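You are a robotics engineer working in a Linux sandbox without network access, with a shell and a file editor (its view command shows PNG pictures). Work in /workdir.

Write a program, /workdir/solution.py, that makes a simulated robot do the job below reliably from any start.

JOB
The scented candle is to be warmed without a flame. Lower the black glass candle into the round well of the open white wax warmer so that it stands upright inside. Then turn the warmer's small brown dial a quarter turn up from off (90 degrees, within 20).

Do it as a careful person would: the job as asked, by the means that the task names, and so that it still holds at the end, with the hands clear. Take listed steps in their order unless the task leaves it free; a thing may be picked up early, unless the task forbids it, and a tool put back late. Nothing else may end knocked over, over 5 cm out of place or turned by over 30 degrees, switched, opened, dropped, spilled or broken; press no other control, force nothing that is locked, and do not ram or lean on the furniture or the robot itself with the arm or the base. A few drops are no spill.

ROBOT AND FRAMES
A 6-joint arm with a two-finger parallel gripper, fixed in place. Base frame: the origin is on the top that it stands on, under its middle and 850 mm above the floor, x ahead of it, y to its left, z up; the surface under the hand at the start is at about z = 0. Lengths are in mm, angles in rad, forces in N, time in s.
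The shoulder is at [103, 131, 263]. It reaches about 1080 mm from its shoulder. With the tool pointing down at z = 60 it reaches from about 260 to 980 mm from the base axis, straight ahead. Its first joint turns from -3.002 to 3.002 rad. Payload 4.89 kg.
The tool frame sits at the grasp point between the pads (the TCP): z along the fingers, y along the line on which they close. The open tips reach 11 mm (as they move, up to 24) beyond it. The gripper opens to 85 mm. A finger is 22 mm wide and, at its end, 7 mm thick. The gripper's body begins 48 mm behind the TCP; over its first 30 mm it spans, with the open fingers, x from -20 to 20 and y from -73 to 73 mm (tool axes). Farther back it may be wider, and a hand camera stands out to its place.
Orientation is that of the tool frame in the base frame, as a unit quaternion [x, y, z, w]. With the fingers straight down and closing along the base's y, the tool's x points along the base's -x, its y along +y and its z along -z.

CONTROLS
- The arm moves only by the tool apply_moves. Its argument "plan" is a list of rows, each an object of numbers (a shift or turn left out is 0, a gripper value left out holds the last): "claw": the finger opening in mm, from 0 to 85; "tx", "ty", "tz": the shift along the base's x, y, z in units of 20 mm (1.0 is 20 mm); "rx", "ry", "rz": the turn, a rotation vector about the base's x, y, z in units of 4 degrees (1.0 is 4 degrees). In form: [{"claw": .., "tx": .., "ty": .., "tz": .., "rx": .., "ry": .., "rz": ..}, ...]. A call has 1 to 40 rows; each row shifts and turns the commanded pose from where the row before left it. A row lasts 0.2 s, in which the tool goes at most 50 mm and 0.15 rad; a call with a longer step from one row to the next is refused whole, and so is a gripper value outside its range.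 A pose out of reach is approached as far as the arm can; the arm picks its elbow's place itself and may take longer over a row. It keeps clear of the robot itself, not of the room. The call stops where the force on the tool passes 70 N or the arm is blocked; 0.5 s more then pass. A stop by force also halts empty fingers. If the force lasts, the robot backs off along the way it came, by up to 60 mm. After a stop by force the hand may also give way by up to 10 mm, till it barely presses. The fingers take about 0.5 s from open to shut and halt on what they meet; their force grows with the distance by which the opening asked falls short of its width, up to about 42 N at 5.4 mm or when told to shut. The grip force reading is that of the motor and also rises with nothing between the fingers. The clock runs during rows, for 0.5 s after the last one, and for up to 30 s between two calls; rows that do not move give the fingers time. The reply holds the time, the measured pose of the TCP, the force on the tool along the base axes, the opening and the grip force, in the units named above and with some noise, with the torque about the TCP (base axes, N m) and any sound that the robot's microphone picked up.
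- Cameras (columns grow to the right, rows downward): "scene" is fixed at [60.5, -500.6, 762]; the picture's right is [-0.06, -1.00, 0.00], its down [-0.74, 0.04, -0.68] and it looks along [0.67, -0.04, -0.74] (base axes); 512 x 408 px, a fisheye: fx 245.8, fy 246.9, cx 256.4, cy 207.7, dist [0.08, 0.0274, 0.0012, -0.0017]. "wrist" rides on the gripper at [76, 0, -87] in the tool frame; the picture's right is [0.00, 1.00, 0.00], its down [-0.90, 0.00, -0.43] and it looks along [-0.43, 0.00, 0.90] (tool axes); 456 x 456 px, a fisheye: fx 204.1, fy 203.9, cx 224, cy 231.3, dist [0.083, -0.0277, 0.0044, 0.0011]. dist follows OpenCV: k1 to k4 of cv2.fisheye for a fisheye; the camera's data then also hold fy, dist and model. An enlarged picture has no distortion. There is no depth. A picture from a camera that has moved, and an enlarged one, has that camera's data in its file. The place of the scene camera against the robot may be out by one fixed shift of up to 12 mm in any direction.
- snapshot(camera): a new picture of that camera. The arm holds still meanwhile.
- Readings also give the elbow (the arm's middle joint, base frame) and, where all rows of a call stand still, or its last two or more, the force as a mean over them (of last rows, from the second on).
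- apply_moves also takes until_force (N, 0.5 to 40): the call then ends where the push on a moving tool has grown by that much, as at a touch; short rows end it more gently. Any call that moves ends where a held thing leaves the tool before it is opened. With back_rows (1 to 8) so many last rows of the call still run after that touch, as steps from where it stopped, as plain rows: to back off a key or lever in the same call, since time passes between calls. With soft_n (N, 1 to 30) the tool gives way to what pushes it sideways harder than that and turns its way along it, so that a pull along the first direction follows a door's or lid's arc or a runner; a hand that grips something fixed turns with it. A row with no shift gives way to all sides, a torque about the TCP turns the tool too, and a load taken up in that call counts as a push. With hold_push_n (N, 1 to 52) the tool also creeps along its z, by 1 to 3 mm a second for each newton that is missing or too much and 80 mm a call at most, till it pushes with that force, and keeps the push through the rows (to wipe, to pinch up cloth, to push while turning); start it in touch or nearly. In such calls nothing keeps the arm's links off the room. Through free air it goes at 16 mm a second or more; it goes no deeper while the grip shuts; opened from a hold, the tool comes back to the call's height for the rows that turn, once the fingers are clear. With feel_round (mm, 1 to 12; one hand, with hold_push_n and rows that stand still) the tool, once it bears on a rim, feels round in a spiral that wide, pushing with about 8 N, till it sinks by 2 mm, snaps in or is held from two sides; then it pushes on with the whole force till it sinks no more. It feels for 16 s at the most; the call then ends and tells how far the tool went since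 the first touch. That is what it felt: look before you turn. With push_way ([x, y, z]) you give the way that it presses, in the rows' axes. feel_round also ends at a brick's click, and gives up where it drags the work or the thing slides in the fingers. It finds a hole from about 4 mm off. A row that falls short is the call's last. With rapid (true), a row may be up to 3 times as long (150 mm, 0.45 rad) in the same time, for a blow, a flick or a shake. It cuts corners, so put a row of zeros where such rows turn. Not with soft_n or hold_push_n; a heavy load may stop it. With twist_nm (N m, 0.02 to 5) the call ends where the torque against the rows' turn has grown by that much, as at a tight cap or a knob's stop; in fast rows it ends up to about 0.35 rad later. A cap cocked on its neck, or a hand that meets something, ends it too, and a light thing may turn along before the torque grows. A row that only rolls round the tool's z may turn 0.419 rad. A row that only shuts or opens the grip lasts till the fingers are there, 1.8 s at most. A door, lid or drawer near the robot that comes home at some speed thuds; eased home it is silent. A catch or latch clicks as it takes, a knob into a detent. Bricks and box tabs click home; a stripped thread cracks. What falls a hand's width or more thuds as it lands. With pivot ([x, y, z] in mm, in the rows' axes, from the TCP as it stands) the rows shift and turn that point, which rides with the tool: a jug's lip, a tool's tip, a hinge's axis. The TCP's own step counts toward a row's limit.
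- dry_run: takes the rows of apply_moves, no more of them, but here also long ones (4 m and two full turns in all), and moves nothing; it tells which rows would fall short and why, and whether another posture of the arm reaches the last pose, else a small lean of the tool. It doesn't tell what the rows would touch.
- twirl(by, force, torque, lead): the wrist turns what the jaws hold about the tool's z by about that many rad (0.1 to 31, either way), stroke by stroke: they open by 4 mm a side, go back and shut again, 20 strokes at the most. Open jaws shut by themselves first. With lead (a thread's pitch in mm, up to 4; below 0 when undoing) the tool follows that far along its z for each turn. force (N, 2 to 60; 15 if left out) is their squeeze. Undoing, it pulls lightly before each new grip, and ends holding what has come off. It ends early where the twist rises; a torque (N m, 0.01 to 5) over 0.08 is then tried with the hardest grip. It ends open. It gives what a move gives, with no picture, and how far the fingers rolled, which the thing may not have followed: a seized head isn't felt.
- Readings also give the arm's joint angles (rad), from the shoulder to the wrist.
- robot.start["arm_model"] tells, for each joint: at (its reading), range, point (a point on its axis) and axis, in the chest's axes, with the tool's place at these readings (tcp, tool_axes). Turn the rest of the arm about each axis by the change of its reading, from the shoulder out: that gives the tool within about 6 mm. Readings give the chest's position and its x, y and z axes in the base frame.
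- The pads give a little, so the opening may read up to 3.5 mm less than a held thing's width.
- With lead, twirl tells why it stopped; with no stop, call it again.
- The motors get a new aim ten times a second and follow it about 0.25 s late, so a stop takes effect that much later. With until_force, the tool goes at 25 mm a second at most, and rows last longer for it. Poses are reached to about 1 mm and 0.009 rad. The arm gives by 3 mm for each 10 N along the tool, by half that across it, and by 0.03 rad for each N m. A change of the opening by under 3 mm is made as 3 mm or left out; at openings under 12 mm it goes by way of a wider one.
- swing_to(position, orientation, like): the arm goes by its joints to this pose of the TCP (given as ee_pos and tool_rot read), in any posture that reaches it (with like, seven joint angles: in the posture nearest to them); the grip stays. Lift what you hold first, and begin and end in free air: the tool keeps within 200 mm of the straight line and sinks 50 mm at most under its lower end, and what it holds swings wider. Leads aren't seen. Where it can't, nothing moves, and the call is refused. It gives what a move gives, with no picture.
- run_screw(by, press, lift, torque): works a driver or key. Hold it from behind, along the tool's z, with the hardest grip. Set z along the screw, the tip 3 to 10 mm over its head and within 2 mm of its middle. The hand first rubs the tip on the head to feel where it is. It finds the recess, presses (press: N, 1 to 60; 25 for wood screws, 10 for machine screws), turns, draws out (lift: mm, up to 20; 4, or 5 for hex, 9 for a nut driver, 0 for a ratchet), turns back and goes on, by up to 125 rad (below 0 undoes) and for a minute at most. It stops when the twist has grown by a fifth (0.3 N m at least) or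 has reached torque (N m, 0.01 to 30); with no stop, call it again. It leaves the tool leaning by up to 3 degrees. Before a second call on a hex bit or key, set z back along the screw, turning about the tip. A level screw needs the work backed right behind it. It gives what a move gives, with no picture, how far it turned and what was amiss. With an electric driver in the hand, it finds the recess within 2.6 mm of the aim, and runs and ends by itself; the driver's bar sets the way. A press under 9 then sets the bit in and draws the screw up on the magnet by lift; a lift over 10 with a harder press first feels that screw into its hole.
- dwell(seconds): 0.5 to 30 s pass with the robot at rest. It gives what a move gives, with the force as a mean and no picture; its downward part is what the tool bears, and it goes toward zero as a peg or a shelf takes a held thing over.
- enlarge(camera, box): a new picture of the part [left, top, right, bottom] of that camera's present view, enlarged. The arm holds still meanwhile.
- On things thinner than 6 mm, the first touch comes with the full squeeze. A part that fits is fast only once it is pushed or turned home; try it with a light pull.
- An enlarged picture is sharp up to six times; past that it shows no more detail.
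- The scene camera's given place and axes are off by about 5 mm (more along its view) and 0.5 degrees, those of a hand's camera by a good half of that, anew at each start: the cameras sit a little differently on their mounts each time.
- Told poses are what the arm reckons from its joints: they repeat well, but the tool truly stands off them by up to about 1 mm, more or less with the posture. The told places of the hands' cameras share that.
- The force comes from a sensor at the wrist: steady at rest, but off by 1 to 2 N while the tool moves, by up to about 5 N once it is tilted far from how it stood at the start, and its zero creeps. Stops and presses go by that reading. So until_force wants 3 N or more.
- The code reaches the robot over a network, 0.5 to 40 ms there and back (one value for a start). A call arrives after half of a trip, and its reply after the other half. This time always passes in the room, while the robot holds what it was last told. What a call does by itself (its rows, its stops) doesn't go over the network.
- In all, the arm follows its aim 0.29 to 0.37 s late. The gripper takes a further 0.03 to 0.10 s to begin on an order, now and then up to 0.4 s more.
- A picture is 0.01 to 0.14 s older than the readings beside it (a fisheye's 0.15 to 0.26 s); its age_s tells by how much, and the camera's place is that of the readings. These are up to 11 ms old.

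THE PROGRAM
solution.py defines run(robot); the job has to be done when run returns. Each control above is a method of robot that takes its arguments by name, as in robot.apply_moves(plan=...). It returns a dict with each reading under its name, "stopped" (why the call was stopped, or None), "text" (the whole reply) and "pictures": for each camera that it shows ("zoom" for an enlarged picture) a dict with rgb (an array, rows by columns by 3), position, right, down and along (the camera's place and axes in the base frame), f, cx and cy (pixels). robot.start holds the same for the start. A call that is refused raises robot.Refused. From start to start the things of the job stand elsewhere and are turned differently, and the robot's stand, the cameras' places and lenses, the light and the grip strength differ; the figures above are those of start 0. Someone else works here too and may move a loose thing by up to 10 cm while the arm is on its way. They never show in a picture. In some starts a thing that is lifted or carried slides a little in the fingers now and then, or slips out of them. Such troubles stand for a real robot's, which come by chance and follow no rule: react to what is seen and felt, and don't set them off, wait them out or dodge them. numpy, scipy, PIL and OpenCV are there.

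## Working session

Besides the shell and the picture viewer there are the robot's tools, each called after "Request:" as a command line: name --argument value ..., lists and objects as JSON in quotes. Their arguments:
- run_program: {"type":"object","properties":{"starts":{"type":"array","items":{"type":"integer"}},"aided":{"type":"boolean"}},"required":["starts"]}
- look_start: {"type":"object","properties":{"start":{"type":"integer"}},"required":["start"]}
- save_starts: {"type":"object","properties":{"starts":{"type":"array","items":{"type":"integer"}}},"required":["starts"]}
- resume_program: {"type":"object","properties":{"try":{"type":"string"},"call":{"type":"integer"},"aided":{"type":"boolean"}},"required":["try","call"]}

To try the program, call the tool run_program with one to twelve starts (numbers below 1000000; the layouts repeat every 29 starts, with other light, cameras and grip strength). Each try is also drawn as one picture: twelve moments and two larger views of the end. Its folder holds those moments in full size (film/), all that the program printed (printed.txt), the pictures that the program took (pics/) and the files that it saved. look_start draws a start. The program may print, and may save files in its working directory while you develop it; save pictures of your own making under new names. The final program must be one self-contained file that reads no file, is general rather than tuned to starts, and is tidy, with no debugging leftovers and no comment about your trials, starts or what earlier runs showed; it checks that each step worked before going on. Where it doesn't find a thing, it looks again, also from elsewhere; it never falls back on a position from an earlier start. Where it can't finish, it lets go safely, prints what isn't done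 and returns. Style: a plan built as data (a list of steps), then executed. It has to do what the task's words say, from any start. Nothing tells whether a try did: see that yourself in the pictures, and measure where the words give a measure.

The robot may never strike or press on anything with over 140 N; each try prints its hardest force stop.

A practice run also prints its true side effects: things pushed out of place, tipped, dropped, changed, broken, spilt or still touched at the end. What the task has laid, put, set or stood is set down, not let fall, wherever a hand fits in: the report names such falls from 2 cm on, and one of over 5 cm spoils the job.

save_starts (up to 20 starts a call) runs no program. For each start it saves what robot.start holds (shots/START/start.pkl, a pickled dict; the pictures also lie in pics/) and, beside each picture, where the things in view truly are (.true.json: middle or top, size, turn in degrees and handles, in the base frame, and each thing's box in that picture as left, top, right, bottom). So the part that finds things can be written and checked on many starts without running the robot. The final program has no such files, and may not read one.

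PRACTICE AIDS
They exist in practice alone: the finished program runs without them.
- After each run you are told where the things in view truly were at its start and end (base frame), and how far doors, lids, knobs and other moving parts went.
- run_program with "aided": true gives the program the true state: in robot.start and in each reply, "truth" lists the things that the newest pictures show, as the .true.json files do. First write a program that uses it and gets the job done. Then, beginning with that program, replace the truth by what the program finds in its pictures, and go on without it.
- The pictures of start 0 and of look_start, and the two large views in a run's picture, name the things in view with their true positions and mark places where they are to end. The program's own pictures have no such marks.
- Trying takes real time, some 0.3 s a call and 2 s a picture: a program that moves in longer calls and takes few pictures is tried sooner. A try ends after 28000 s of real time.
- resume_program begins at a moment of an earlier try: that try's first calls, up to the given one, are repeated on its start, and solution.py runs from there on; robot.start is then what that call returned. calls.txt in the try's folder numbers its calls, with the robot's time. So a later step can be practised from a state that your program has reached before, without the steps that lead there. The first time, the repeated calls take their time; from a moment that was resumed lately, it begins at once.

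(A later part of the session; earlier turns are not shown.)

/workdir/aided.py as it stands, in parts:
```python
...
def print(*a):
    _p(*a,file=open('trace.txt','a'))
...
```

Request:
run_program --starts '[167,171,173]'

```text
start 167: the program ran to its end; ended at 269 s after 126 calls; force stops 0; side effects: none; picture: runs/036_start167/film.png
truly, at the start (base frame, mm): scented candle middle [479.0, -526.0, 39.0], turned 20.0 degrees; wax pot top [772.0, -164.0, 60.0], turned -120.0 degrees; wax warmer dial middle [669.0, -136.0, 61.0], turned to 0.0 degrees (shut 0.0, open 180.0)
truly, at the end (base frame, mm): scented candle middle [770.0, -166.0, 99.0], turned -67.0 degrees; wax pot top [772.0, -164.0, 60.0], turned -120.0 degrees; wax warmer dial middle [669.0, -136.0, 61.0], turned to 90.7 degrees (shut 0.0, open 180.0); wax warmer lid middle [835.0, -201.0, 172.0], turned to 88.0 degrees (shut 0.0, open 88.0); nail lamp sixty second button middle [583.0, -29.0, 98.0], slid to -0.0 (shut 0.0, open 4.0); wax warmer middle [746.0, -149.0, 49.0], turned -120.0 degrees; nail lamp thirty second button middle [544.0, 11.0, 98.0], slid to -0.0 (shut 0.0, open 4.0); brush soap bottle pump middle [670.0, -383.0, 171.0], slid to -0.0 (shut 0.0, open 13.0); nail lamp middle [583.0, 11.0, 48.0], turned -45.0 degrees; nail lamp plug middle [776.0, 98.0, 150.0], turned -45.0 degrees; mouth guard middle [559.0, -240.0, 10.0], turned -45.0 degrees; nail tip stand middle [509.0, -127.0, 17.0], turned -45.0 degrees; wax warmer plug middle [946.0, -72.0, 150.0], turned -45.0 degrees; wax warmer cord middle [894.0, -174.0, 66.0]; nail polish bottle middle [484.0, -202.0, 38.0], turned -25.0 degrees; brush soap bottle middle [675.0, -378.0, 73.0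], turned -45.0 degrees
truly, parts that move: wax warmer dial turns from 0 (shut) to 180 (open) degrees: 0 at the start, 0 to 90.8 on the way, 90.7 at the end; brush soap bottle pump slides from 0 (shut) to 13 (open) mm: -0 at the start, -0 to -0 on the way, -0 at the end; wax warmer lid turns from 0 (shut) to 88 (open) degrees: 88 at the start, 88 to 88 on the way, 88 at the end; nail lamp sixty second button slides from 0 (shut) to 4 (open) mm: -0 at the start, -0 to -0 on the way, -0 at the end; electric toothbrush button slides from 0 (shut) to 4 (open) mm: -0 at the start, -0 to -0 on the way, -0 at the end; brush washer start button slides from 0 (shut) to 4 (open) mm: -0 at the start, -0 to -0 on the way, -0 at the end; nail lamp thirty second button slides from 0 (shut) to 4 (open) mm: -0 at the start, -0 to -0 on the way, -0 at the end
harness: the hand has not reached its place
harness: the hand has not reached its place
harness: the hand has not reached its place
harness: the hand has not reached its place
Done: the candle stands in the well and the dial is seen at 90 degrees.

start 171: the program ran to its end; ended at 389 s after 180 calls; force stops 0; side effects: none; picture: runs/036_start171/film.png
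truly, at the start (base frame, mm): scented candle middle [297.0, -191.0, 39.0], turned 156.0 degrees; wax pot top [774.0, -188.0, 60.0], turned -141.0 degrees; brush soap bottle pump middle [670.0, -383.0, 171.0], slid to -0.0 (shut 0.0, open 13.0); nail polish bottle middle [484.0, -201.0, 38.0], turned -25.0 degrees; nail polish bottle middle [460.0, -177.0, 38.0], turned -35.0 degrees
truly, at the end (base frame, mm): scented candle middle [771.0, -187.0, 99.0], turned -25.0 degrees; wax pot top [774.0, -188.0, 60.0], turned -141.0 degrees; wax warmer dial middle [688.0, -125.0, 61.0], turned to 90.2 degrees (shut 0.0, open 180.0); wax warmer lid middle [819.0, -244.0, 172.0], turned to 87.5 degrees (shut 0.0, open 88.0); nail lamp sixty second button middle [583.0, -29.0, 98.0], slid to -0.0 (shut 0.0, open 4.0); wax warmer middle [755.0, -164.0, 49.0], turned -141.0 degrees; nail lamp plug middle [776.0, 98.0, 150.0], turned -45.0 degrees; nail lamp thirty second button middle [544.0, 11.0, 98.0], slid to -0.0 (shut 0.0, open 4.0); nail lamp middle [583.0, 11.0, 48.0], turned -45.0 degrees; brush soap bottle pump middle [670.0, -383.0, 171.0], slid to -0.0 (shut 0.0, open 13.0); wax warmer plug middle [946.0, -72.0, 150.0], turned -45.0 degrees; wax warmer cord middle [874.0, -172.0, 58.0]; nail tip stand middle [509.0, -127.0, 17.0], turned -45.0 degrees; mouth guard middle [559.0, -240.0, 10.0], turned -45.0 degrees; nail lamp cord middle [730.0, 83.0, 29.0]; brush soap bottle middle [675.0, -378.0, 73.0], turned -45.0 degrees
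truly, parts that move: brush soap bottle pump slides from 0 (shut) to 13 (open) mm: -0 at the start, -0 to -0 on the way, -0 at the end; wax warmer lid turns from 0 (shut) to 88 (open) degrees: 87.5 at the start, 87.5 to 87.5 on the way, 87.5 at the end; wax warmer dial turns from 0 (shut) to 180 (open) degrees: 0 at the start, 0 to 90.2 on the way, 90.2 at the end; nail lamp sixty second button slides from 0 (shut) to 4 (open) mm: -0 at the start, -0 to -0 on the way, -0 at the end; nail lamp thirty second button slides from 0 (shut) to 4 (open) mm: -0 at the start, -0 to -0 on the way, -0 at the end; uv steriliser start button slides from 0 (shut) to 4 (open) mm: -0 at the start, -0 to -0 on the way, -0 at the end; brush washer start button slides from 0 (shut) to 4 (open) mm: -0 at the start, -0 to -0 on the way, -0 at the end
harness: the hand is held up on its way down
harness: the hand is held up on its way down
harness: the hand is held up on its way down
harness: the hand is held up on its way down
Done: the candle stands in the well and the dial is seen at 90 degrees.

start 173: the program ran to its end; ended at 278 s after 135 calls; force stops 0; side effects: none; picture: runs/036_start173/film.png
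truly, at the start (base frame, mm): scented candle middle [405.0, -341.0, 39.0], turned 10.0 degrees; wax pot top [711.0, -116.0, 60.0], turned -31.0 degrees; wax warmer dial middle [682.0, -219.0, 61.0], turned to 0.0 degrees (shut 0.0, open 180.0); night cream jar middle [440.0, 268.0, 624.0], turned -47.0 degrees; cotton buds box middle [500.0, 207.0, 643.0], turned -47.0 degrees; tooth picks box middle [374.0, 312.0, 645.0], turned 136.0 degrees; dental floss box middle [400.0, 340.0, 635.0], turned -41.0 degrees; uv steriliser lid middle [367.0, 240.0, 64.0], turned to -0.0 degrees (shut 0.0, open 105.0); dental floss box middle [325.0, 358.0, 635.0], turned -50.0 degrees; uv steriliser start button middle [375.0, 120.0, 43.0], slid to -0.0 (shut 0.0, open 4.0); nail lamp thirty second button middle [508.0, 46.0, 98.0], slid to -0.0 (shut 0.0, open 4.0); uv steriliser plug middle [571.0, 303.0, 150.0], turned -45.0 degrees; uv steriliser middle [353.0, 226.0, 29.0], turned -45.0 degrees; kids paste tube middle [284.0, 409.0, 655.0], turned -42.0 degrees; pocket comb middle [280.0, 96.0, 7.0], turned -45.0 degrees; nail lamp middle [548.0, 46.0, 48.0], turned -45.0 degrees
truly, at the end (base frame, mm): scented candle middle [710.0, -119.0, 99.0], turned 31.0 degrees; wax pot top [711.0, -117.0, 60.0], turned -30.0 degrees; wax warmer dial middle [683.0, -220.0, 61.0], turned to 90.3 degrees (shut 0.0, open 180.0); brush soap bottle pump middle [635.0, -348.0, 171.0], slid to -0.0 (shut 0.0, open 13.0); wax warmer lid middle [748.0, -54.0, 172.0], turned to 88.0 degrees (shut 0.0, open 88.0); make-up brush middle [720.0, -369.0, 82.0], turned -45.0 degrees; make-up brush middle [759.0, -358.0, 82.0], turned -45.0 degrees; brush soap bottle middle [640.0, -343.0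, 73.0], turned -45.0 degrees; wax warmer middle [696.0, -143.0, 49.0], turned -30.0 degrees; make-up brush middle [749.0, -398.0, 82.0], turned -45.0 degrees; soaking cup middle [587.0, -304.0, 35.0], turned -45.0 degrees; brush pot middle [743.0, -374.0, 43.0], turned -45.0 degrees; brush washer start button middle [845.0, -303.0, 37.0], slid to -0.0 (shut 0.0, open 4.0); brush washer middle [862.0, -255.0, 63.0], turned -45.0 degrees; mouth guard middle [523.0, -205.0, 10.0], turned -45.0 degrees; rinsing cup middle [619.0, -392.0, 30.0], turned -45.0 degrees
truly, parts that move: wax warmer dial turns from 0 (shut) to 180 (open) degrees: 0 at the start, 0 to 90.3 on the way, 90.3 at the end; uv steriliser lid turns from 0 (shut) to 105 (open) degrees: -0 at the start, -0 to -0 on the way, -0 at the end; uv steriliser start button slides from 0 (shut) to 4 (open) mm: -0 at the start, -0 to -0 on the way, -0 at the end; nail lamp thirty second button slides from 0 (shut) to 4 (open) mm: -0 at the start, -0 to -0 on the way, -0 at the end; brush soap bottle pump slides from 0 (shut) to 13 (open) mm: -0 at the start, -0 to -0 on the way, -0 at the end; wax warmer lid turns from 0 (shut) to 88 (open) degrees: 88 at the start, 88 to 88 on the way, 88 at the end; nail lamp sixty second button slides from 0 (shut) to 4 (open) mm: -0 at the start, -0 to -0 on the way, -0 at the end; top bench drawer slides from 0 (shut) to 400 (open) mm: 0 at the start, 0 to 0 on the way, 0 at the end
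harness: laid at [ 422.8 -356.6   34.6] mouth -125
Could not find the candle: the candle was not seen standing on the bench from any lookout.
zoom [ 432. -344.] (array([ 435., -345.]), -125)
Done: the candle stands in the well and the dial is seen at 90 degrees.
```

```bash
cd /workdir && cp v8.py solution.py && wc solution.py && cat solution.py
```

```text
  752  3765 31651 solution.py
"""Stand the scented candle in the wax warmer's well, then turn the dial a quarter turn up from off.

Everything is found with the wrist camera: a picture is laid out flat on the level plane in which
a feature lies (the candle's rim, the well's rim, the dial's pointer) and searched there for a
shape of known size. Lengths are in mm and angles in rad, in the base frame.
"""
from collections import Counter, namedtuple
from contextlib import suppress
from dataclasses import dataclass
from itertools import islice

import cv2
import numpy as np
from scipy.optimize import minimize
from scipy.spatial import ConvexHull
from scipy.spatial.transform import Rotation

QUARTER_TURN = np.pi / 2

# The things. Places on the warmer are in its own frame: origin in the well, y toward the lid.
CANDLE_RADIUS = 36.0
CANDLE_FOOT_RADIUS = 32.0
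CANDLE_HEIGHT = 78.0
WAX_DEPTH = 12.0
WELL_RADIUS = 57.3
WELL_RIM_Z = 98.0
WELL_FLOOR_Z = 60.0
WELL_PLAY = WELL_RADIUS - CANDLE_RADIUS
DIAL_PLACE = np.array([28.0, -103.0])
DISPLAY_PLACE = np.array([-32.0, -103.0])
PANEL_PLACES = np.array([(-50, -84), (-50, -121), (-25, -121), (0, -121), (0, -103), (0, -86), (50, -121), (50, -84)])
PANEL_Z = 44.0
DIAL_BODY_Z = 62.0
DIAL_TOP_Z = 72.0
RIDGE_WIDTH = 6.0
POINTER_RADIUS = 9.0
DIAL_TOLERANCE = np.radians(10)

# Heights of the TCP.
TRAVEL_Z = 265.0  # the fingers pass over the warmer's lid and the wrist under the shelf
HOVER_Z = 200.0
CANDLE_VIEW_Z = 100.0
VIEW_RISE = 170.0  # per rad of lean, so that the camera still sees the wax over the candle's rim
GRIP_Z = 57.0  # the whole pads on the glass, with their tips still above the rim of the well
FALLEN_GRIP_Z = 39.0
DIAL_VIEW_Z = 135.0
DIAL_GRIP_Z = 94.0

# The hand. A stride is the length of one row of a move.
FULL_OPENING = 85.0
FINGER_PLAY = 11.0
MOST_SLIDE = 14.0
WRIST_RANGE = 2.95
LEANS = np.radians([0, 10, 17, 24, 31])
FALLEN_LEAN = np.radians(15)  # keeps the wrist off the bench when it is tipped back a quarter turn
RIGHTING_HEADINGS = np.radians([90, 70, 45])  # the tipped wrist hangs over the bench's front edge
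CAMERA_OFFSET = 76.0
FREE_STRIDE = 35.0
CARRY_STRIDE = 18.0
FEEL_STRIDE = 4.0
TURN_STRIDE = 0.1
ROWS_PER_CALL = 40

# The search: places from which the bench is looked over, with the camera toward the wall.
LOOKOUTS = ((650, -255), (435, -270), (550, -465), (270, -180), (480, -85), (325, -385), (380, 60))
LOOKOUT_HEADING = np.radians(225)
FAR_REACH = 350.0
NEAR_REACH = 130.0


class Trouble(Exception):
    """A step has not worked."""


def unit(angle):
    return np.array([np.cos(angle), np.sin(angle)])


def bearing(vector):
    return float(np.arctan2(vector[1], vector[0]))


def wrap(angle):
    return (angle + np.pi) % (2 * np.pi) - np.pi


def turned(vector, angle):
    c, s = np.cos(angle), np.sin(angle)
    return np.array([c * vector[0] - s * vector[1], s * vector[0] + c * vector[1]])


def distance(a, b):
    return float(np.hypot(a[0] - b[0], a[1] - b[1]))


class Warmer(namedtuple("Warmer", "well yaw")):
    """The middle of the warmer's well and the way its body is turned."""

    @property
    def front(self):
        return self.yaw - QUARTER_TURN

    @property
    def dial(self):
        return self.well + turned(DIAL_PLACE, self.yaw)

    @property
    def porch(self):
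        """A place on the robot's side from which the well is seen and reached, clear of the lid."""
        return min((self.well + turned((side, -25.0), self.yaw) for side in (-155.0, 155.0)), key=np.linalg.norm)

    def pointer(self, setting):
        """The way the pointer shows with the dial turned up, clockwise, by this much from off."""
        return self.yaw + QUARTER_TURN - setting


class Fallen(namedtuple("Fallen", "middle mouth")):
    """The middle of a candle that lies on its side and the way its mouth shows."""

    @property
    def grip_place(self):
        return self.middle + (GRIP_Z - CANDLE_HEIGHT / 2) * unit(self.mouth)


# ---------------------------------------------------------------- seeing

class View:
    """A picture with its camera; it gives log colours at points of the base frame."""

    def __init__(self, picture):
        self.camera = picture
        rgb = cv2.GaussianBlur(np.asarray(picture["rgb"], np.float32), (0, 0), 0.6)
        self.log_rgb = np.log(rgb + 6.0)

    def pixels(self, points):
        cam = self.camera
        rays = np.asarray(points, float) - cam["position"]
        x, y, z = (rays @ np.asarray(cam[axis]) for axis in ("right", "down", "along"))
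        if cam.get("model") == "fisheye":
            off_axis = np.hypot(x, y) + 1e-9
            angle = np.minimum(np.arctan2(off_axis, z), 1.5)
            scale = angle * np.polyval([*cam["dist"][::-1], 1.0], angle ** 2) / off_axis
        else:
            scale = 1.0 / np.maximum(z, 1e-3)
        return cam["cx"] + cam["f"] * x * scale, cam["cy"] + cam.get("fy", cam["f"]) * y * scale

    def colours(self, points):
        """Log colours at a 2-D array of points; NaN where the picture doesn't show them."""
        u, v = self.pixels(points)
        height, width = self.log_rgb.shape[:2]
        colours = cv2.remap(self.log_rgb, u.astype(np.float32), v.astype(np.float32), cv2.INTER_LINEAR)
        hidden = (u < 0) | (v < 0) | (u > width - 1) | (v > height - 1)
        if self.camera.get("model") == "fisheye":
            hidden |= np.hypot(u - self.camera["cx"], v - self.camera["cy"]) > 0.5 * width
        colours[hidden] = np.nan
        return colours


def grid(centre, reach, step):
    """The [x, y] of a square grid; rows run along y and columns along x."""
    count = int(round(reach / step))
    ticks = step * np.arange(-count, count + 1)
    return np.stack(np.meshgrid(centre[0] + ticks, centre[1] + ticks), axis=-1)


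def at_height(places, z):
    return np.concatenate([places, np.full(places.shape[:-1] + (1,), float(z))], axis=-1)


def circle(radius, count):
    return radius * unit(np.arange(count) * 2 * np.pi / count).T


def shifted(plane, offsets, step):
    """A stack of copies of a map, each giving the value that lies at an offset from a cell."""
    size = plane.shape[1::-1]
    return np.stack([cv2.warpAffine(plane, np.float32([[1, 0, -dx / step], [0, 1, -dy / step]]), size,
                                    borderMode=cv2.BORDER_REPLICATE) for dx, dy in offsets])


def evidence(contrast, full):
    """A contrast as a vote between 0 and 1; what is hidden gives none."""
    return np.clip(np.nan_to_num(contrast) / full, 0.0, 1.0)


def best_cell(scores):
    return np.unravel_index(np.argmax(scores), scores.shape)


def fit_rim(view, centre, z, radius):
    """The middle [x, y, z] of the level circle, dark inside and light outside, that fits best."""
    spokes = circle(1.0, 72)
    seen_radius = radius
    for step, cells in ((1.0, 7), (0.25, 4)):
        places = grid(centre, cells * step, step).reshape(-1, 1, 2)
        fits = []
        for size in seen_radius + step * np.arange(-4, 5):
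            outside, inside = (view.colours(at_height(places + (size + gap) * spokes, z)).mean(axis=-1)
                               for gap in (1.0, -1.0))
            votes = np.sqrt(evidence(outside - inside, 4.0)).sum(axis=1)
            fits.append((votes.max(), size, places[votes.argmax(), 0]))
        _, seen_radius, centre = max(fits, key=lambda fit: fit[0])
    eye = np.asarray(view.camera["position"])
    return eye + (np.append(centre, z) - eye) * radius / seen_radius


def see_candle(view, around, reach, foot_z=0.0):
    """The place of an upright candle, known as a black ring round pale wax, or None."""
    step, rim_z = 2.0, foot_z + CANDLE_HEIGHT
    places = grid(around, reach + CANDLE_RADIUS + 10, step)
    grey = view.colours(at_height(places, rim_z)).mean(axis=-1)
    rim = np.min([shifted(grey, circle(CANDLE_RADIUS - inset, 24), step) for inset in (0.0, 2.0, 4.0)], axis=0)
    below_rim = view.colours(at_height(places, rim_z - WAX_DEPTH)).mean(axis=-1)
    wax = np.sort(shifted(below_rim, circle(11.0, 8), step), axis=0)[4]  # half of it may lie in shadow
    outside = shifted(grey, circle(CANDLE_RADIUS + 6, 24), step)
    scores = evidence(wax - rim, 0.8).mean(axis=0) ** 3 * evidence(outside - rim, 0.8).mean(axis=0)
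    scores[np.linalg.norm(places - around, axis=-1) > reach] = 0.0
    cell = best_cell(scores)
    if scores[cell] < 0.45:
        return None
    return fit_rim(view, places[cell], rim_z, CANDLE_RADIUS)[:2]


def lying_outline(eye, middle, mouth):
    """Places round the outline that a lying candle shows on the level of its axis, and the way out at each."""
    across, up = circle(1.0, 36).T
    ends = np.concatenate([
        np.column_stack([middle + turned((np.full(36, along), radius * across), mouth).T, radius * (1 + up)])
        for along, radius in ((CANDLE_HEIGHT / 2, CANDLE_RADIUS), (-CANDLE_HEIGHT / 2, CANDLE_FOOT_RADIUS))])
    flat = eye[:2] + (ends[:, :2] - eye[:2]) * (eye[2] - CANDLE_RADIUS) / (eye[2] - ends[:, 2:])
    corners = flat[ConvexHull(flat).vertices]
    corners = np.vstack([corners, corners[:1]])
    lengths = np.append(0.0, np.linalg.norm(np.diff(corners, axis=0), axis=1).cumsum())
    places = np.stack([np.interp(np.linspace(0, lengths[-1], 120), lengths, axis) for axis in corners.T], axis=-1)
    ways = turned(np.gradient(places, axis=0).T, -QUARTER_TURN).T
    return places, ways / np.linalg.norm(ways, axis=1, keepdims=True)


def see_fallen(view, around, reach, least_fit=0.27):
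    """A candle on its side, known by its black outline that widens toward the mouth, or None."""
    step, eye = 2.0, np.asarray(view.camera["position"])
    places = grid(around, reach + 60, step)
    grey = view.colours(at_height(places, CANDLE_RADIUS)).max(axis=-1)
    body = np.sort(shifted(grey, np.vstack([circle(12.0, 6), circle(28.0, 12)]), step), axis=0)[14]
    scores = evidence(shifted(grey, circle(58.0, 24), step) - body, 2.0).mean(axis=0)
    scores[np.linalg.norm(places - around, axis=-1) > reach] = 0.0

    def misfit(pose, gap):
        edge, ways = lying_outline(eye, pose[:2], np.radians(pose[2]))
        outside, inside = view.colours(at_height(np.stack([edge + gap * ways, edge - gap * ways]), CANDLE_RADIUS))
        return -evidence((outside - inside).min(axis=-1), 1.5).mean()

    def fit(pose, gap):
        options = {"initial_simplex": pose + gap * np.eye(4, 3), "xatol": 0.2, "fatol": 0.002}
        return minimize(misfit, pose, (gap,), "Nelder-Mead", options=options)

    pose = np.append(places[best_cell(scores)], 0.0)
    either_end = (-3, 0, 3, 177, 180, 183)
    for gap, turns in ((6.0, range(0, 180, 20)), (3.0, either_end), (1.5, either_end)):
        best = min((fit(pose + (0, 0, turn), gap) for turn in turns), key=lambda result: result.fun)
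        pose = best.x
    return Fallen(pose[:2], np.radians(pose[2])) if -best.fun > least_fit else None


def see_slide(before, after, candle):
    """How far the candle has slid down in the fingers during a straight lift between two views."""
    top = at_height(np.stack([candle + circle(radius, 48) for radius in np.arange(4, CANDLE_RADIUS, 2)]), CANDLE_HEIGHT)
    lift = np.subtract(after.camera["position"], before.camera["position"])
    pattern = before.colours(top).ravel()
    likeness = [np.corrcoef(pattern, after.colours(top + lift - (0, 0, slide)).ravel())[0, 1] for slide in range(40)]
    return int(np.argmax(likeness))


def panel_yaw(view, well):
    """Which way round a well the beige panel lies, with its brown dial and dark display; and how surely."""
    yaws = np.radians(np.arange(360))

    def colours(places, z):
        around = np.stack([turned(place, yaws).T for place in places], axis=1)
        return view.colours(at_height(well[:2] + around, z + well[2] - WELL_RIM_Z))

    panel = colours(PANEL_PLACES, PANEL_Z)
    dial = colours(DIAL_PLACE + circle(8.0, 12), DIAL_BODY_Z)
    display = colours(DISPLAY_PLACE + grid((0, 0), 1, 0.5).reshape(-1, 2) * (17, 7), PANEL_Z)
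    rim = np.nan_to_num(colours([(WELL_RADIUS + 4, 0)], WELL_RIM_Z))[:, 0]
    white = rim[rim.sum(axis=1) >= np.median(rim.sum(axis=1))].mean(axis=0)
    plain = np.sort(panel, axis=1)[:, [len(PANEL_PLACES) // 2]]
    cues = (evidence((panel - white) @ (1, 0, -1), 0.08),
            evidence((plain - dial) @ (0, 1, 0), 0.6) * evidence((dial - plain) @ (1, -1, 0), 0.2),
            evidence((plain - display) @ (0, 0, 1), 0.4))
    scores = np.prod([cue.mean(axis=1) for cue in cues], axis=0)
    near_best = np.abs(wrap(yaws - yaws[scores.argmax()])) < 0.2
    return bearing(unit(yaws) @ (near_best * scores ** 2)), scores.max()


def see_warmer(view, around, reach):
    """The warmer, known by its dark well in a white rim with the panel beside it, or None."""
    step = 2.0
    places = grid(around, reach + WELL_RADIUS + 6, step)
    grey = view.colours(at_height(places, WELL_RIM_Z)).mean(axis=-1)
    outside, inside = (shifted(grey, circle(WELL_RADIUS + gap, 32), step) for gap in (3.5, -3.5))
    scores = evidence(outside - inside, 0.5).mean(axis=0)
    scores[np.linalg.norm(places - around, axis=-1) > reach] = 0.0
    for _ in range(4):
        cell = best_cell(scores)
        well = fit_rim(view, places[cell], WELL_RIM_Z, WELL_RADIUS)
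        yaw, certainty = panel_yaw(view, well)
        if scores[cell] > 0.45 and scores[cell] * certainty > 0.3:
            return Warmer(well[:2], yaw)
        scores[np.linalg.norm(places - places[cell], axis=-1) < 40] = 0.0
    return None


def see_dial(view, warmer):
    """The dial's axis and how far it is turned up, from its thin red pointer, or None."""
    step = 0.25
    places = grid(warmer.dial, 30.0, step)
    red, green, blue = np.moveaxis(view.colours(at_height(places, DIAL_TOP_Z)), -1, 0)
    redness = np.nan_to_num(red + blue - 2 * green)
    patch = grid((0.0, 0.0), 6.0, step)
    best_score, best = 0.4, None
    for setting in np.radians(np.arange(-30, 140, 2)):
        way = unit(warmer.pointer(setting))
        along, across = np.abs(patch @ way), np.abs(patch @ turned(way, QUARTER_TURN))
        length = np.clip((4.3 - along) / step, 0, 1)
        bar = length * np.clip((1.1 - across) / step, 0, 1)
        flanks = length * np.clip((0.9 - np.abs(across - 2.1)) / step, 0, 1)
        scores = cv2.filter2D(redness, -1, (bar / bar.sum() - flanks / flanks.sum()).astype(np.float32))
        axes = places - POINTER_RADIUS * way
        scores[np.linalg.norm(axes - warmer.dial, axis=-1) > 15.0] = 0.0
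        cell = best_cell(scores)
        if scores[cell] > best_score:
            best_score, best = scores[cell], (axes[cell], setting)
    return best


def open_side(view, candle):
    """A vector from the candle away from the things near it, the longer the more crowded it stands."""
    step = 2.0
    places = grid(candle, 150.0, step)
    colours = cv2.GaussianBlur(view.colours(at_height(places, 0.0)), (0, 0), 0.7)
    edges = np.hypot(*np.gradient(colours, axis=(0, 1))).max(axis=-1)
    offsets = places - candle
< truncated lines 346-396 >
...ding["stopped"]
        return None

    def rows_to(self, goal, turn, stride, goal_lean=None):
        """Rows that ease along a straight line to a goal, turning on the way, and then let the arm settle."""
        rows, rotation = [], self.rotation
        _, lean, heading = rotation.as_euler("xyz")
        shift, tip = goal - self.position, (self.lean if goal_lean is None else goal_lean) - lean
        count = int(np.ceil(max(np.linalg.norm(shift) / stride, np.hypot(turn, tip) / TURN_STRIDE))) + 2
        pace = np.array([min(row + 1, count - row, 3) for row in range(count)] + [0, 0])
        for share in pace / pace.sum():
            lean, heading = lean + share * tip, heading + share * turn
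            aim = Rotation.from_euler("xyz", (np.pi, lean, heading))
            steps = (*share * shift / 20.0, *np.degrees((aim * rotation.inv()).as_rotvec()) / 4.0)
            rows.append(dict(zip(("tx", "ty", "tz", "rx", "ry", "rz"), map(float, steps))))
            rotation = aim
        return rows

    def turn_toward(self, heading, goal):
        """The turn that comes nearest to a heading at a goal within the range of the wrist."""
        shoulder, *_, wrist = self.reading["joint angles"]
        sideways = (self.position[:2] - self.shoulder_axis) @ unit(shoulder + QUARTER_TURN)
        reach = goal[:2] - self.shoulder_axis
        wrist += wrap(bearing(reach) - np.arcsin(min(sideways / np.linalg.norm(reach), 1.0)) - shoulder)
        return wrist - np.clip(wrap(wrist + self.heading - heading), -WRIST_RANGE, WRIST_RANGE)

    def reaches(self, goal, lean=None):
        """Whether the arm would get to a goal without meeting the robot's own body."""
        return not self.call("dry_run", plan=self.rows_to(goal, 0.0, FREE_STRIDE, lean)).get("would fall short")

    def move(self, place=None, z=None, heading=None, lean=None):
        """Move through free air; what isn't given stays as it is."""
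        self.lean = self.lean if lean is None else lean
        here, laden = self.position, self.holds_candle
        goal = np.append(here[:2] if place is None else place, here[2] if z is None else z)
        turn = 0.0 if heading is None else self.turn_toward(heading, goal)
        stop = self.follow(self.rows_to(goal, turn, CARRY_STRIDE if laden else FREE_STRIDE))
        if laden and not self.holds_candle:
            raise Trouble("the candle has slipped out of the fingers")
        if stop or np.linalg.norm(self.position - goal) > 8.0:
            raise Trouble(stop or "the hand has not reached its place")

    def feel_down(self, z, force=5.0):
        """Go down slowly to a height; return whether something stopped the hand before it."""
        rows = self.rows_to(np.append(self.position[:2], z), 0.0, FEEL_STRIDE)
        return self.follow(rows, until_force=force) is not None

    def grip(self, opening):
        self.follow([{"claw": float(opening)}])

    def look(self):
        return View(self.call("snapshot", camera="wrist")["pictures"]["wrist"])

    def look_closely(self, point):
        view, half = self.look(), 46
        height, width = view.log_rgb.shape[:2]
        u, v = np.clip(view.pixels(point), half, (width - half, height - half)).astype(int).tolist()
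        box = [u - half, v - half, u + half, v + half]
        return View(self.call("enlarge", camera="wrist", box=box)["pictures"]["zoom"])


# ---------------------------------------------------------------- the steps

@dataclass
class Job:
    """The arm and what has been found out so far."""
    arm: Arm
    warmer: Warmer = None
    candle: np.ndarray = None
    fallen: Fallen = None
    grip_heading: float = 0.0
    blocked_grips: int = 0
    dial: np.ndarray = None
    setting: float = 0.0


def sightings(arm, see):
    """What `see` finds from where the hand is, and then from one lookout after another."""
    for place, heading in [(arm.position[:2], None)] + [(lookout, LOOKOUT_HEADING) for lookout in LOOKOUTS]:
        arm.move(place, TRAVEL_Z, heading, lean=0.0)
        found = see(arm.look(), place, FAR_REACH)
        if found is not None:
            yield found


def find_warmer(job):
    arm = job.arm
    for guess in sightings(arm, see_warmer):
        arm.move(guess.porch, heading=guess.front)
        warmer = see_warmer(arm.look(), guess.well, NEAR_REACH)
        if warmer is not None:
            job.warmer = warmer
            return
    raise Trouble("the warmer was not seen from any lookout")


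def find_candle(job):
    """Find the candle and choose a heading that keeps the fingers and the camera off its neighbours."""
    arm = job.arm
    for guess in sightings(arm, see_candle):
        arm.move(guess, heading=LOOKOUT_HEADING)
        view = arm.look()
        candle = see_candle(view, guess, NEAR_REACH)
        if candle is not None:
            side = open_side(view, candle) + 4.0 * unit(bearing(candle - job.warmer.well))
            job.candle = candle
            job.grip_heading = bearing(side) + (0.0, -0.7, 0.7)[job.blocked_grips % 3]
            return
    raise Trouble("the candle was not seen standing on the bench from any lookout")


def poise_over_candle(job):
    """Take up a pose from which the arm gets down to the candle: near its base, the wrist has to lean outward."""
    arm = job.arm
    outward = bearing(job.candle - arm.shoulder_axis)
    for heading, lean in [(job.grip_heading, 0.0)] + [(outward, lean) for lean in LEANS]:
        arm.move(job.candle, heading=heading, lean=lean)
        if arm.reaches(np.append(job.candle - 8.0 * unit(outward), GRIP_Z - 12.0)):
            job.grip_heading = arm.heading
            return
    raise Trouble("the candle stands too close to the robot")


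def reach_down(job, z):
    if job.arm.feel_down(z) or job.arm.position[2] > z + 4.0:
        job.blocked_grips += 1
        raise Trouble("the hand is held up on its way down")


def grip_candle(job):
    arm = job.arm
    arm.move(z=HOVER_Z)
    reach_down(job, CANDLE_VIEW_Z + VIEW_RISE * arm.lean)
    for leeway in (12.0, 3.0):
        candle = see_candle(arm.look(), job.candle, NEAR_REACH)
        if candle is None or distance(candle, job.candle) > leeway:
            raise Trouble("the candle is no longer where it was seen")
        job.candle = candle
        arm.move(candle)
    reach_down(job, GRIP_Z)
    arm.grip(0.0)
    if not arm.holds_candle:
        raise Trouble("the fingers have not closed on the candle")


def lift_candle(job):
    arm = job.arm
    gripped = arm.look()
    arm.move(z=TRAVEL_Z)
    if see_slide(gripped, arm.look(), job.candle) > MOST_SLIDE:
        raise Trouble("the candle has slid toward the fingertips")


def carry_candle(job):
    """Carry the candle to the warmer, which is found anew from beside it and then from above."""
    arm, known = job.arm, job.warmer
    for place in (known.porch, known.porch + 0.3 * (known.porch - known.well)):
        arm.move(place, heading=known.front)
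        warmer = see_warmer(arm.look(), known.well, NEAR_REACH)
        if warmer is not None:
            break
    else:
        raise Trouble("the warmer is no longer where it was seen")
    if distance(warmer.well, known.well) > 15.0:
        arm.move(warmer.porch, heading=warmer.front)
    arm.move(warmer.well, heading=warmer.front)
    arm.move(z=HOVER_Z)
    job.warmer = see_warmer(arm.look(), warmer.well, NEAR_REACH) or warmer
    if distance(job.warmer.well, warmer.well) > 20.0:
        raise Trouble("the warmer has moved")
    arm.move(job.warmer.well)


def lower_until_borne(arm, floor_z):
    """Lower the candle until it is stopped twice at one height: a slide in the fingers feels like a touch."""
    while arm.holds_candle:
        before = arm.position[2]
        if not arm.feel_down(floor_z + GRIP_Z - 12.0):
            return False
        if before - arm.position[2] < 3.0:
            return arm.holds_candle
    return False


def stand_candle(job):
    arm = job.arm
    if not lower_until_borne(arm, WELL_FLOOR_Z) or arm.position[2] > WELL_RIM_Z + GRIP_Z - 5.0:
        raise Trouble("the candle has not come down on the floor of the well")
    arm.grip(FULL_OPENING)
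    arm.move(z=HOVER_Z, lean=0.0)


def check_candle(job):
    """Look into the well; unless the hand is still over it, the warmer is found anew first."""
    arm = job.arm
    if np.linalg.norm(arm.position - (*job.warmer.well, HOVER_Z)) > 20.0:
        find_warmer(job)
        arm.move(job.warmer.well)
        arm.move(z=HOVER_Z)
    if see_candle(arm.look(), job.warmer.well, WELL_PLAY + 6.0, WELL_FLOOR_Z) is None:
        raise Trouble("no upright candle is seen there")


def find_fallen(job):
    arm = job.arm
    for guess in sightings(arm, see_fallen):
        arm.move(guess.middle - CAMERA_OFFSET * unit(LOOKOUT_HEADING), heading=LOOKOUT_HEADING)
        view = arm.look_closely([*guess.middle, CANDLE_RADIUS])
        job.fallen = see_fallen(view, guess.middle, 20.0, least_fit=0.42)
        if job.fallen is not None:
            job.candle = job.fallen.middle if job.candle is None else job.candle
            return
    raise Trouble("no candle is seen lying on the bench")


def grip_fallen(job):
    """Take the candle across its width, with the wrist leaning toward its mouth."""
    arm = job.arm
    arm.move(job.fallen.grip_place, heading=job.fallen.mouth)
    arm.move(z=HOVER_Z)
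    fallen = see_fallen(arm.look(), job.fallen.middle, 20.0)
    if fallen is None or distance(fallen.middle, job.fallen.middle) > 12.0:
        raise Trouble("the candle is no longer where it was seen")
    arm.move(job.fallen._replace(middle=fallen.middle).grip_place, lean=FALLEN_LEAN)
    reach_down(job, FALLEN_GRIP_Z)
    arm.grip(0.0)
    if not arm.holds_candle:
        raise Trouble("the fingers have not closed on the candle")


def right_fallen(job):
    """Tip the wrist back a quarter turn, which turns the mouth up, and set the candle down where it last stood."""
    arm, lean = job.arm, FALLEN_LEAN - QUARTER_TURN
    arm.move(z=TRAVEL_Z)
    for heading in RIGHTING_HEADINGS:
        arm.move(job.candle, heading=heading)
        if all(arm.reaches(np.append(job.candle, z), lean) for z in (HOVER_Z, GRIP_Z - 12.0)):
            break
    else:
        raise Trouble("the wrist has no room to tip back")
    arm.move(z=HOVER_Z, lean=lean)
    if not lower_until_borne(arm, 0.0):
        raise Trouble("the candle has not come down on the bench")
    arm.grip(FULL_OPENING)
    arm.move(z=TRAVEL_Z)


def dial_sightings(job):
    """(Heading, axis, setting) from one heading after another, since glare can wash the pointer out."""
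    arm, warmer = job.arm, job.warmer
    for turn in (QUARTER_TURN, 0.0, QUARTER_TURN / 2):
        arm.move(heading=warmer.front - turn)
        found = see_dial(arm.look_closely([*warmer.dial, DIAL_TOP_Z]), warmer)
        if found is not None:
            yield (arm.heading, *found)


def find_dial(job):
    """Fit the dial's axis to two sightings: the camera's own small error turns with the hand and drops out."""
    arm, warmer = job.arm, job.warmer
    arm.move(warmer.dial)
    arm.grip(RIDGE_WIDTH + FINGER_PLAY)
    arm.move(z=DIAL_VIEW_Z, heading=warmer.front - QUARTER_TURN)
    seen = list(islice(dial_sightings(job), 2))
    if not seen:
        raise Trouble("the dial's pointer is not seen")
    headings, axes, settings = zip(*seen)
    terms = [(1.0, np.exp(1j * heading)) for heading in headings] + [(0.0, 0.15)]
    axis, _ = np.linalg.lstsq(np.array(terms), [complex(*place) for place in axes] + [0.0], rcond=None)[0]
    job.dial, job.setting = np.array([axis.real, axis.imag]), settings[-1]


def turn_dial(job):
    arm, warmer = job.arm, job.warmer
    arm.move(job.dial, heading=warmer.pointer(job.setting) + np.pi)
    if not arm.feel_down(DIAL_GRIP_Z - 8.0, force=3.5) or arm.position[2] > DIAL_GRIP_Z + 6.0:
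        raise Trouble("the fingers have not come down on the dial")
    arm.grip(0.0)
    if abs(arm.opening - RIDGE_WIDTH) > 2.5:
        raise Trouble("the fingers have not closed on the dial's ridge")
    arm.move(heading=warmer.pointer(QUARTER_TURN) + np.pi)
    arm.grip(RIDGE_WIDTH + FINGER_PLAY)
    arm.move(z=DIAL_VIEW_Z)


def check_dial(job):
    for _, _, setting in dial_sightings(job):
        if abs(setting - QUARTER_TURN) < DIAL_TOLERANCE:
            job.setting = setting
            return
    raise Trouble("the pointer is not seen there")


def withdraw(job):
    job.arm.move(z=TRAVEL_Z)
    job.arm.grip(FULL_OPENING)


def let_go(job):
    """Put the candle back if it is still in the hand, free the fingers and rise."""
    arm = job.arm
    with suppress(Trouble):
        if arm.holds_candle and distance(arm.position, job.candle) > 20.0:
            arm.move(z=TRAVEL_Z)
            arm.move(job.warmer.porch)
            arm.move(job.candle, heading=job.grip_heading)
    with suppress(Trouble):
        lower_until_borne(arm, 0.0)
        arm.grip(min(arm.opening + FINGER_PLAY, FULL_OPENING))
        withdraw(job)


# ---------------------------------------------------------------- the plan

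Step = namedtuple("Step", "aim action tries retry_from")

# Taken only where the candle isn't found standing; they lead back to the head of the plan.
RESCUE = [
    Step("find the candle lying on its side", find_fallen, 3, check_candle),
    Step("grip the fallen candle", grip_fallen, 3, find_fallen),
    Step("stand the fallen candle up", right_fallen, 3, find_candle),
]

PLAN = [
    Step("find the warmer", find_warmer, 2, find_warmer),
    Step("find the candle", find_candle, 5, find_fallen),
    Step("bring the hand over the candle", poise_over_candle, 3, find_candle),
    Step("grip the candle", grip_candle, 7, find_candle),
    Step("lift the candle", lift_candle, 10, find_candle),
    Step("carry the candle over the well", carry_candle, 4, check_candle),
    Step("stand the candle in the well", stand_candle, 4, check_candle),
    Step("see the candle in the well", check_candle, 8, find_candle),
    Step("find the dial", find_dial, 3, check_candle),
    Step("turn the dial a quarter turn up", turn_dial, 4, check_candle),
    Step("see the dial at a quarter turn", check_dial, 4, check_candle),
    Step("take the hand clear", withdraw, 2, withdraw),
]


def run(robot):
    job = Job(Arm(robot))
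    steps = RESCUE + PLAN
    actions = [step.action for step in steps]
    failures = Counter()
    index = len(RESCUE)
    while index < len(steps):
        step = steps[index]
        try:
            step.action(job)
            index += 1
        except Trouble as trouble:
            print(f"Could not {step.aim}: {trouble}.")
            let_go(job)
            failures[step] += 1
            if failures[step] == step.tries:
                print("Not done: " + "; ".join(left.aim for left in steps[index:]) + ".")
                return
            index = actions.index(step.retry_from)
    print(f"Done: the candle stands in the well and the dial is seen at {np.degrees(job.setting):.0f} degrees.")
```

```bash
cd /workdir && sed -n 340,400p solution.py; cat lay_wrap.txt; ls runs | tail -8; ls runs/036*
```

```text
    places = grid(candle, 150.0, step)
    colours = cv2.GaussianBlur(view.colours(at_height(places, 0.0)), (0, 0), 0.7)
    edges = np.hypot(*np.gradient(colours, axis=(0, 1))).max(axis=-1)
    offsets = places - candle
    span = np.linalg.norm(offsets, axis=-1)
    clutter = evidence(edges - 0.06, 0.08) * ((span > 65) & (span < 150))
    return -np.tensordot(clutter / np.maximum(span, 1) ** 2, offsets, 2)


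# ---------------------------------------------------------------- moving

class Arm:
    """The robot with its fingers pointing down.

    Its heading is the tool's x, the side with the camera; a lean tips the wrist over to that side.
    """

    def __init__(self, robot):
        self.robot = robot
        self.reading = robot.start
        self.lean = 0.0
        self.shoulder_axis = np.add(robot.start["chest position"], robot.start["arm_model"]["point"][0])[:2]

    @property
    def position(self):
        return np.array(self.reading["ee_pos"], float)

    @property
    def rotation(self):
        return Rotation.from_quat(self.reading["tool_rot"])

    @property
    def heading(self):
        return bearing(self.rotation.apply([1.0, 0.0, 0.0]))

    @property
    def opening(self):
        return self.reading["gripper_width"]

    @property
    def holds_candle(self):
        return abs(self.opening - 2 * CANDLE_RADIUS) < 6.0

    def call(self, control, **arguments):
        try:
            return getattr(self.robot, control)(**arguments)
        except self.robot.Refused as refusal:
            raise Trouble(f"{control} was refused: {refusal}") from refusal

    def follow(self, rows, **guard):
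        """Run rows; return why they were stopped, or None."""
        for first in range(0, len(rows), ROWS_PER_CALL):
            self.reading = self.call("apply_moves", plan=rows[first:first + ROWS_PER_CALL], **guard)
            if self.reading["stopped"]:
                return self.reading["stopped"]
        return None

    def rows_to(self, goal, turn, stride, goal_lean=None):
        """Rows that ease along a straight line to a goal, turning on the way, and then let the arm settle."""
        rows, rotation = [], self.rotation
        _, lean, heading = rotation.as_euler("xyz")


_run8 = run
def run(robot):
    job = Job(Arm(robot)); arm = job.arm
    find_warmer(job)
    rng = np.random.default_rng(int(abs(robot.start["ee_pos"][0]) * 10) + SEED)
    for attempt in range(5):
        try:
            find_candle(job)
            poise_over_candle(job)
            arm.move(z=HOVER_Z)
            reach_down(job, CANDLE_VIEW_Z + VIEW_RISE * arm.lean)
            c = see_candle(arm.look(), job.candle, NEAR_REACH)
            arm.move(z=TRAVEL_Z, lean=0.0)
            if c is None or distance(c, job.candle) > 12:
                continue
            job.candle = c
            arm.move(c, heading=np.radians(90))
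            arm.move(z=HOVER_Z, lean=FALLEN_LEAN - QUARTER_TURN)
            reach_down(job, GRIP_Z)
            arm.grip(0.0)
            arm.move(z=120)
            arm.move(z=TRAVEL_Z, lean=FALLEN_LEAN)
            mouth = rng.uniform(-np.pi, np.pi)
            target = c + rng.uniform(0, 40) * unit(np.radians(-45))
            arm.move(target, heading=mouth)
            arm.move(z=HOVER_Z)
            arm.feel_down(25)
            print('harness: laid at', arm.position, 'mouth', round(np.degrees(arm.heading)))
            arm.grip(85); arm.move(z=TRAVEL_Z); arm.move((450, -200), lean=0.0, heading=np.pi)
            break
        except Trouble as t:
            print('harness:', t); let_go(job)
    class Proxy:
        Refused = robot.Refused
        start = dict(robot.start, **arm.reading)
        def __getattr__(self, n): return getattr(robot, n)
    _run8(Proxy())

_sf = see_fallen
def see_fallen(view, around, reach, least_fit=0.27):
    r = _sf(view, around, reach, least_fit)
    if least_fit > 0.3: print('zoom', np.round(around), None if r is None else (np.round(r.middle), round(np.degrees(wrap(r.mouth)))))
    return r
032_start175
032_start180
033_start167
034_start178
035_start178
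036_start167
036_start171
036_start173
runs/036_start167:
calls.txt
film
film.png
pics
printed.txt
solution.py

runs/036_start171:
calls.txt
film
film.png
pics
printed.txt
solution.py

runs/036_start173:
calls.txt
film
film.png
pics
printed.txt
solution.py
```

```bash
cd /workdir && for s in 167 171; do echo == $s; cat runs/036_start$s/printed.txt; cut -c1-200 runs/036_start$s/calls.txt | head -60; done
```

```text
== 167
harness: the hand has not reached its place
harness: the hand has not reached its place
harness: the hand has not reached its place
harness: the hand has not reached its place
Done: the candle stands in the well and the dial is seen at 90 degrees.
1 2.5 s apply_moves
2 2.5 s snapshot
3 6.8 s apply_moves
4 6.8 s snapshot
5 11.2 s apply_moves
6 11.2 s snapshot
7 12.9 s apply_moves
8 12.9 s snapshot
9 17.3 s apply_moves
10 17.3 s snapshot
11 19.1 s apply_moves
12 19.1 s dry_run
13 20.9 s apply_moves
14 27.6 s apply_moves
15 27.6 s snapshot
16 30.1 s apply_moves
17 31.8 s apply_moves
18 31.8 s snapshot
19 34.1 s apply_moves
20 34.1 s snapshot
21 36.2 s apply_moves
22 36.2 s dry_run
23 38.1 s apply_moves
24 44.6 s apply_moves
25 44.6 s snapshot
26 47.1 s apply_moves
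27 54.6 s apply_moves
28 57.5 s apply_moves
29 58.3 s apply_moves
30 59.4 s apply_moves
31 62.7 s apply_moves
32 62.7 s snapshot
33 70.0 s apply_moves
34 70.0 s snapshot
35 72.1 s apply_moves
36 72.1 s dry_run
37 74.0 s apply_moves
38 80.5 s apply_moves
39 80.5 s snapshot
40 83.0 s apply_moves
41 90.5 s apply_moves
42 93.3 s apply_moves
43 94.2 s apply_moves
44 95.3 s apply_moves
45 98.5 s apply_moves
46 98.6 s snapshot
47 105.9 s apply_moves
48 105.9 s snapshot
49 108.0 s apply_moves
50 108.0 s dry_run
51 109.9 s apply_moves
52 116.4 s apply_moves
53 116.4 s snapshot
54 118.9 s apply_moves
55 126.4 s apply_moves
56 129.2 s apply_moves
57 130.1 s apply_moves
58 131.2 s apply_moves
59 134.4 s apply_moves
60 134.5 s snapshot
== 171
harness: the hand is held up on its way down
harness: the hand is held up on its way down
harness: the hand is held up on its way down
harness: the hand is held up on its way down
Done: the candle stands in the well and the dial is seen at 90 degrees.
1 2.3 s apply_moves
2 2.3 s snapshot
3 6.2 s apply_moves
4 6.2 s snapshot
5 11.2 s apply_moves
6 11.2 s snapshot
7 12.9 s apply_moves
8 12.9 s snapshot
9 17.9 s apply_moves
10 17.9 s snapshot
11 20.8 s apply_moves
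12 20.8 s snapshot
13 23.4 s apply_moves
14 23.4 s snapshot
15 25.1 s apply_moves
16 25.1 s dry_run
17 27.0 s apply_moves
18 33.6 s apply_moves
19 33.6 s snapshot
20 36.1 s apply_moves
21 37.8 s apply_moves
22 37.8 s snapshot
23 40.0 s apply_moves
24 40.0 s snapshot
25 41.9 s apply_moves
26 41.9 s dry_run
27 50.6 s apply_moves
28 53.8 s apply_moves
29 53.8 s dry_run
30 55.7 s apply_moves
31 55.7 s dry_run
32 57.5 s apply_moves
33 57.5 s dry_run
34 59.4 s apply_moves
35 63.4 s apply_moves
36 63.4 s snapshot
37 65.7 s apply_moves
38 71.3 s apply_moves
39 75.6 s apply_moves
40 81.2 s apply_moves
41 82.1 s apply_moves
42 84.5 s apply_moves
43 85.3 s apply_moves
44 89.6 s apply_moves
45 89.6 s snapshot
46 96.6 s apply_moves
47 96.6 s snapshot
48 99.3 s apply_moves
49 99.3 s dry_run
50 108.0 s apply_moves
51 109.8 s apply_moves
52 109.8 s dry_run
53 111.7 s apply_moves
54 111.7 s dry_run
55 113.5 s apply_moves
56 113.5 s dry_run
57 115.3 s apply_moves
58 119.4 s apply_moves
59 119.4 s snapshot
60 121.7 s apply_moves
```

```bash
cd /workdir && cmp v8.py solution.py && python3 -c "import solution; print(solution.run, len(solution.PLAN))" && grep -n "open(\|truth\|harness\|SEED" solution.py; awk 'length>120' solution.py | wc -l
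```

```text
<function run at 0x7f528d6c6700> 12
0
```

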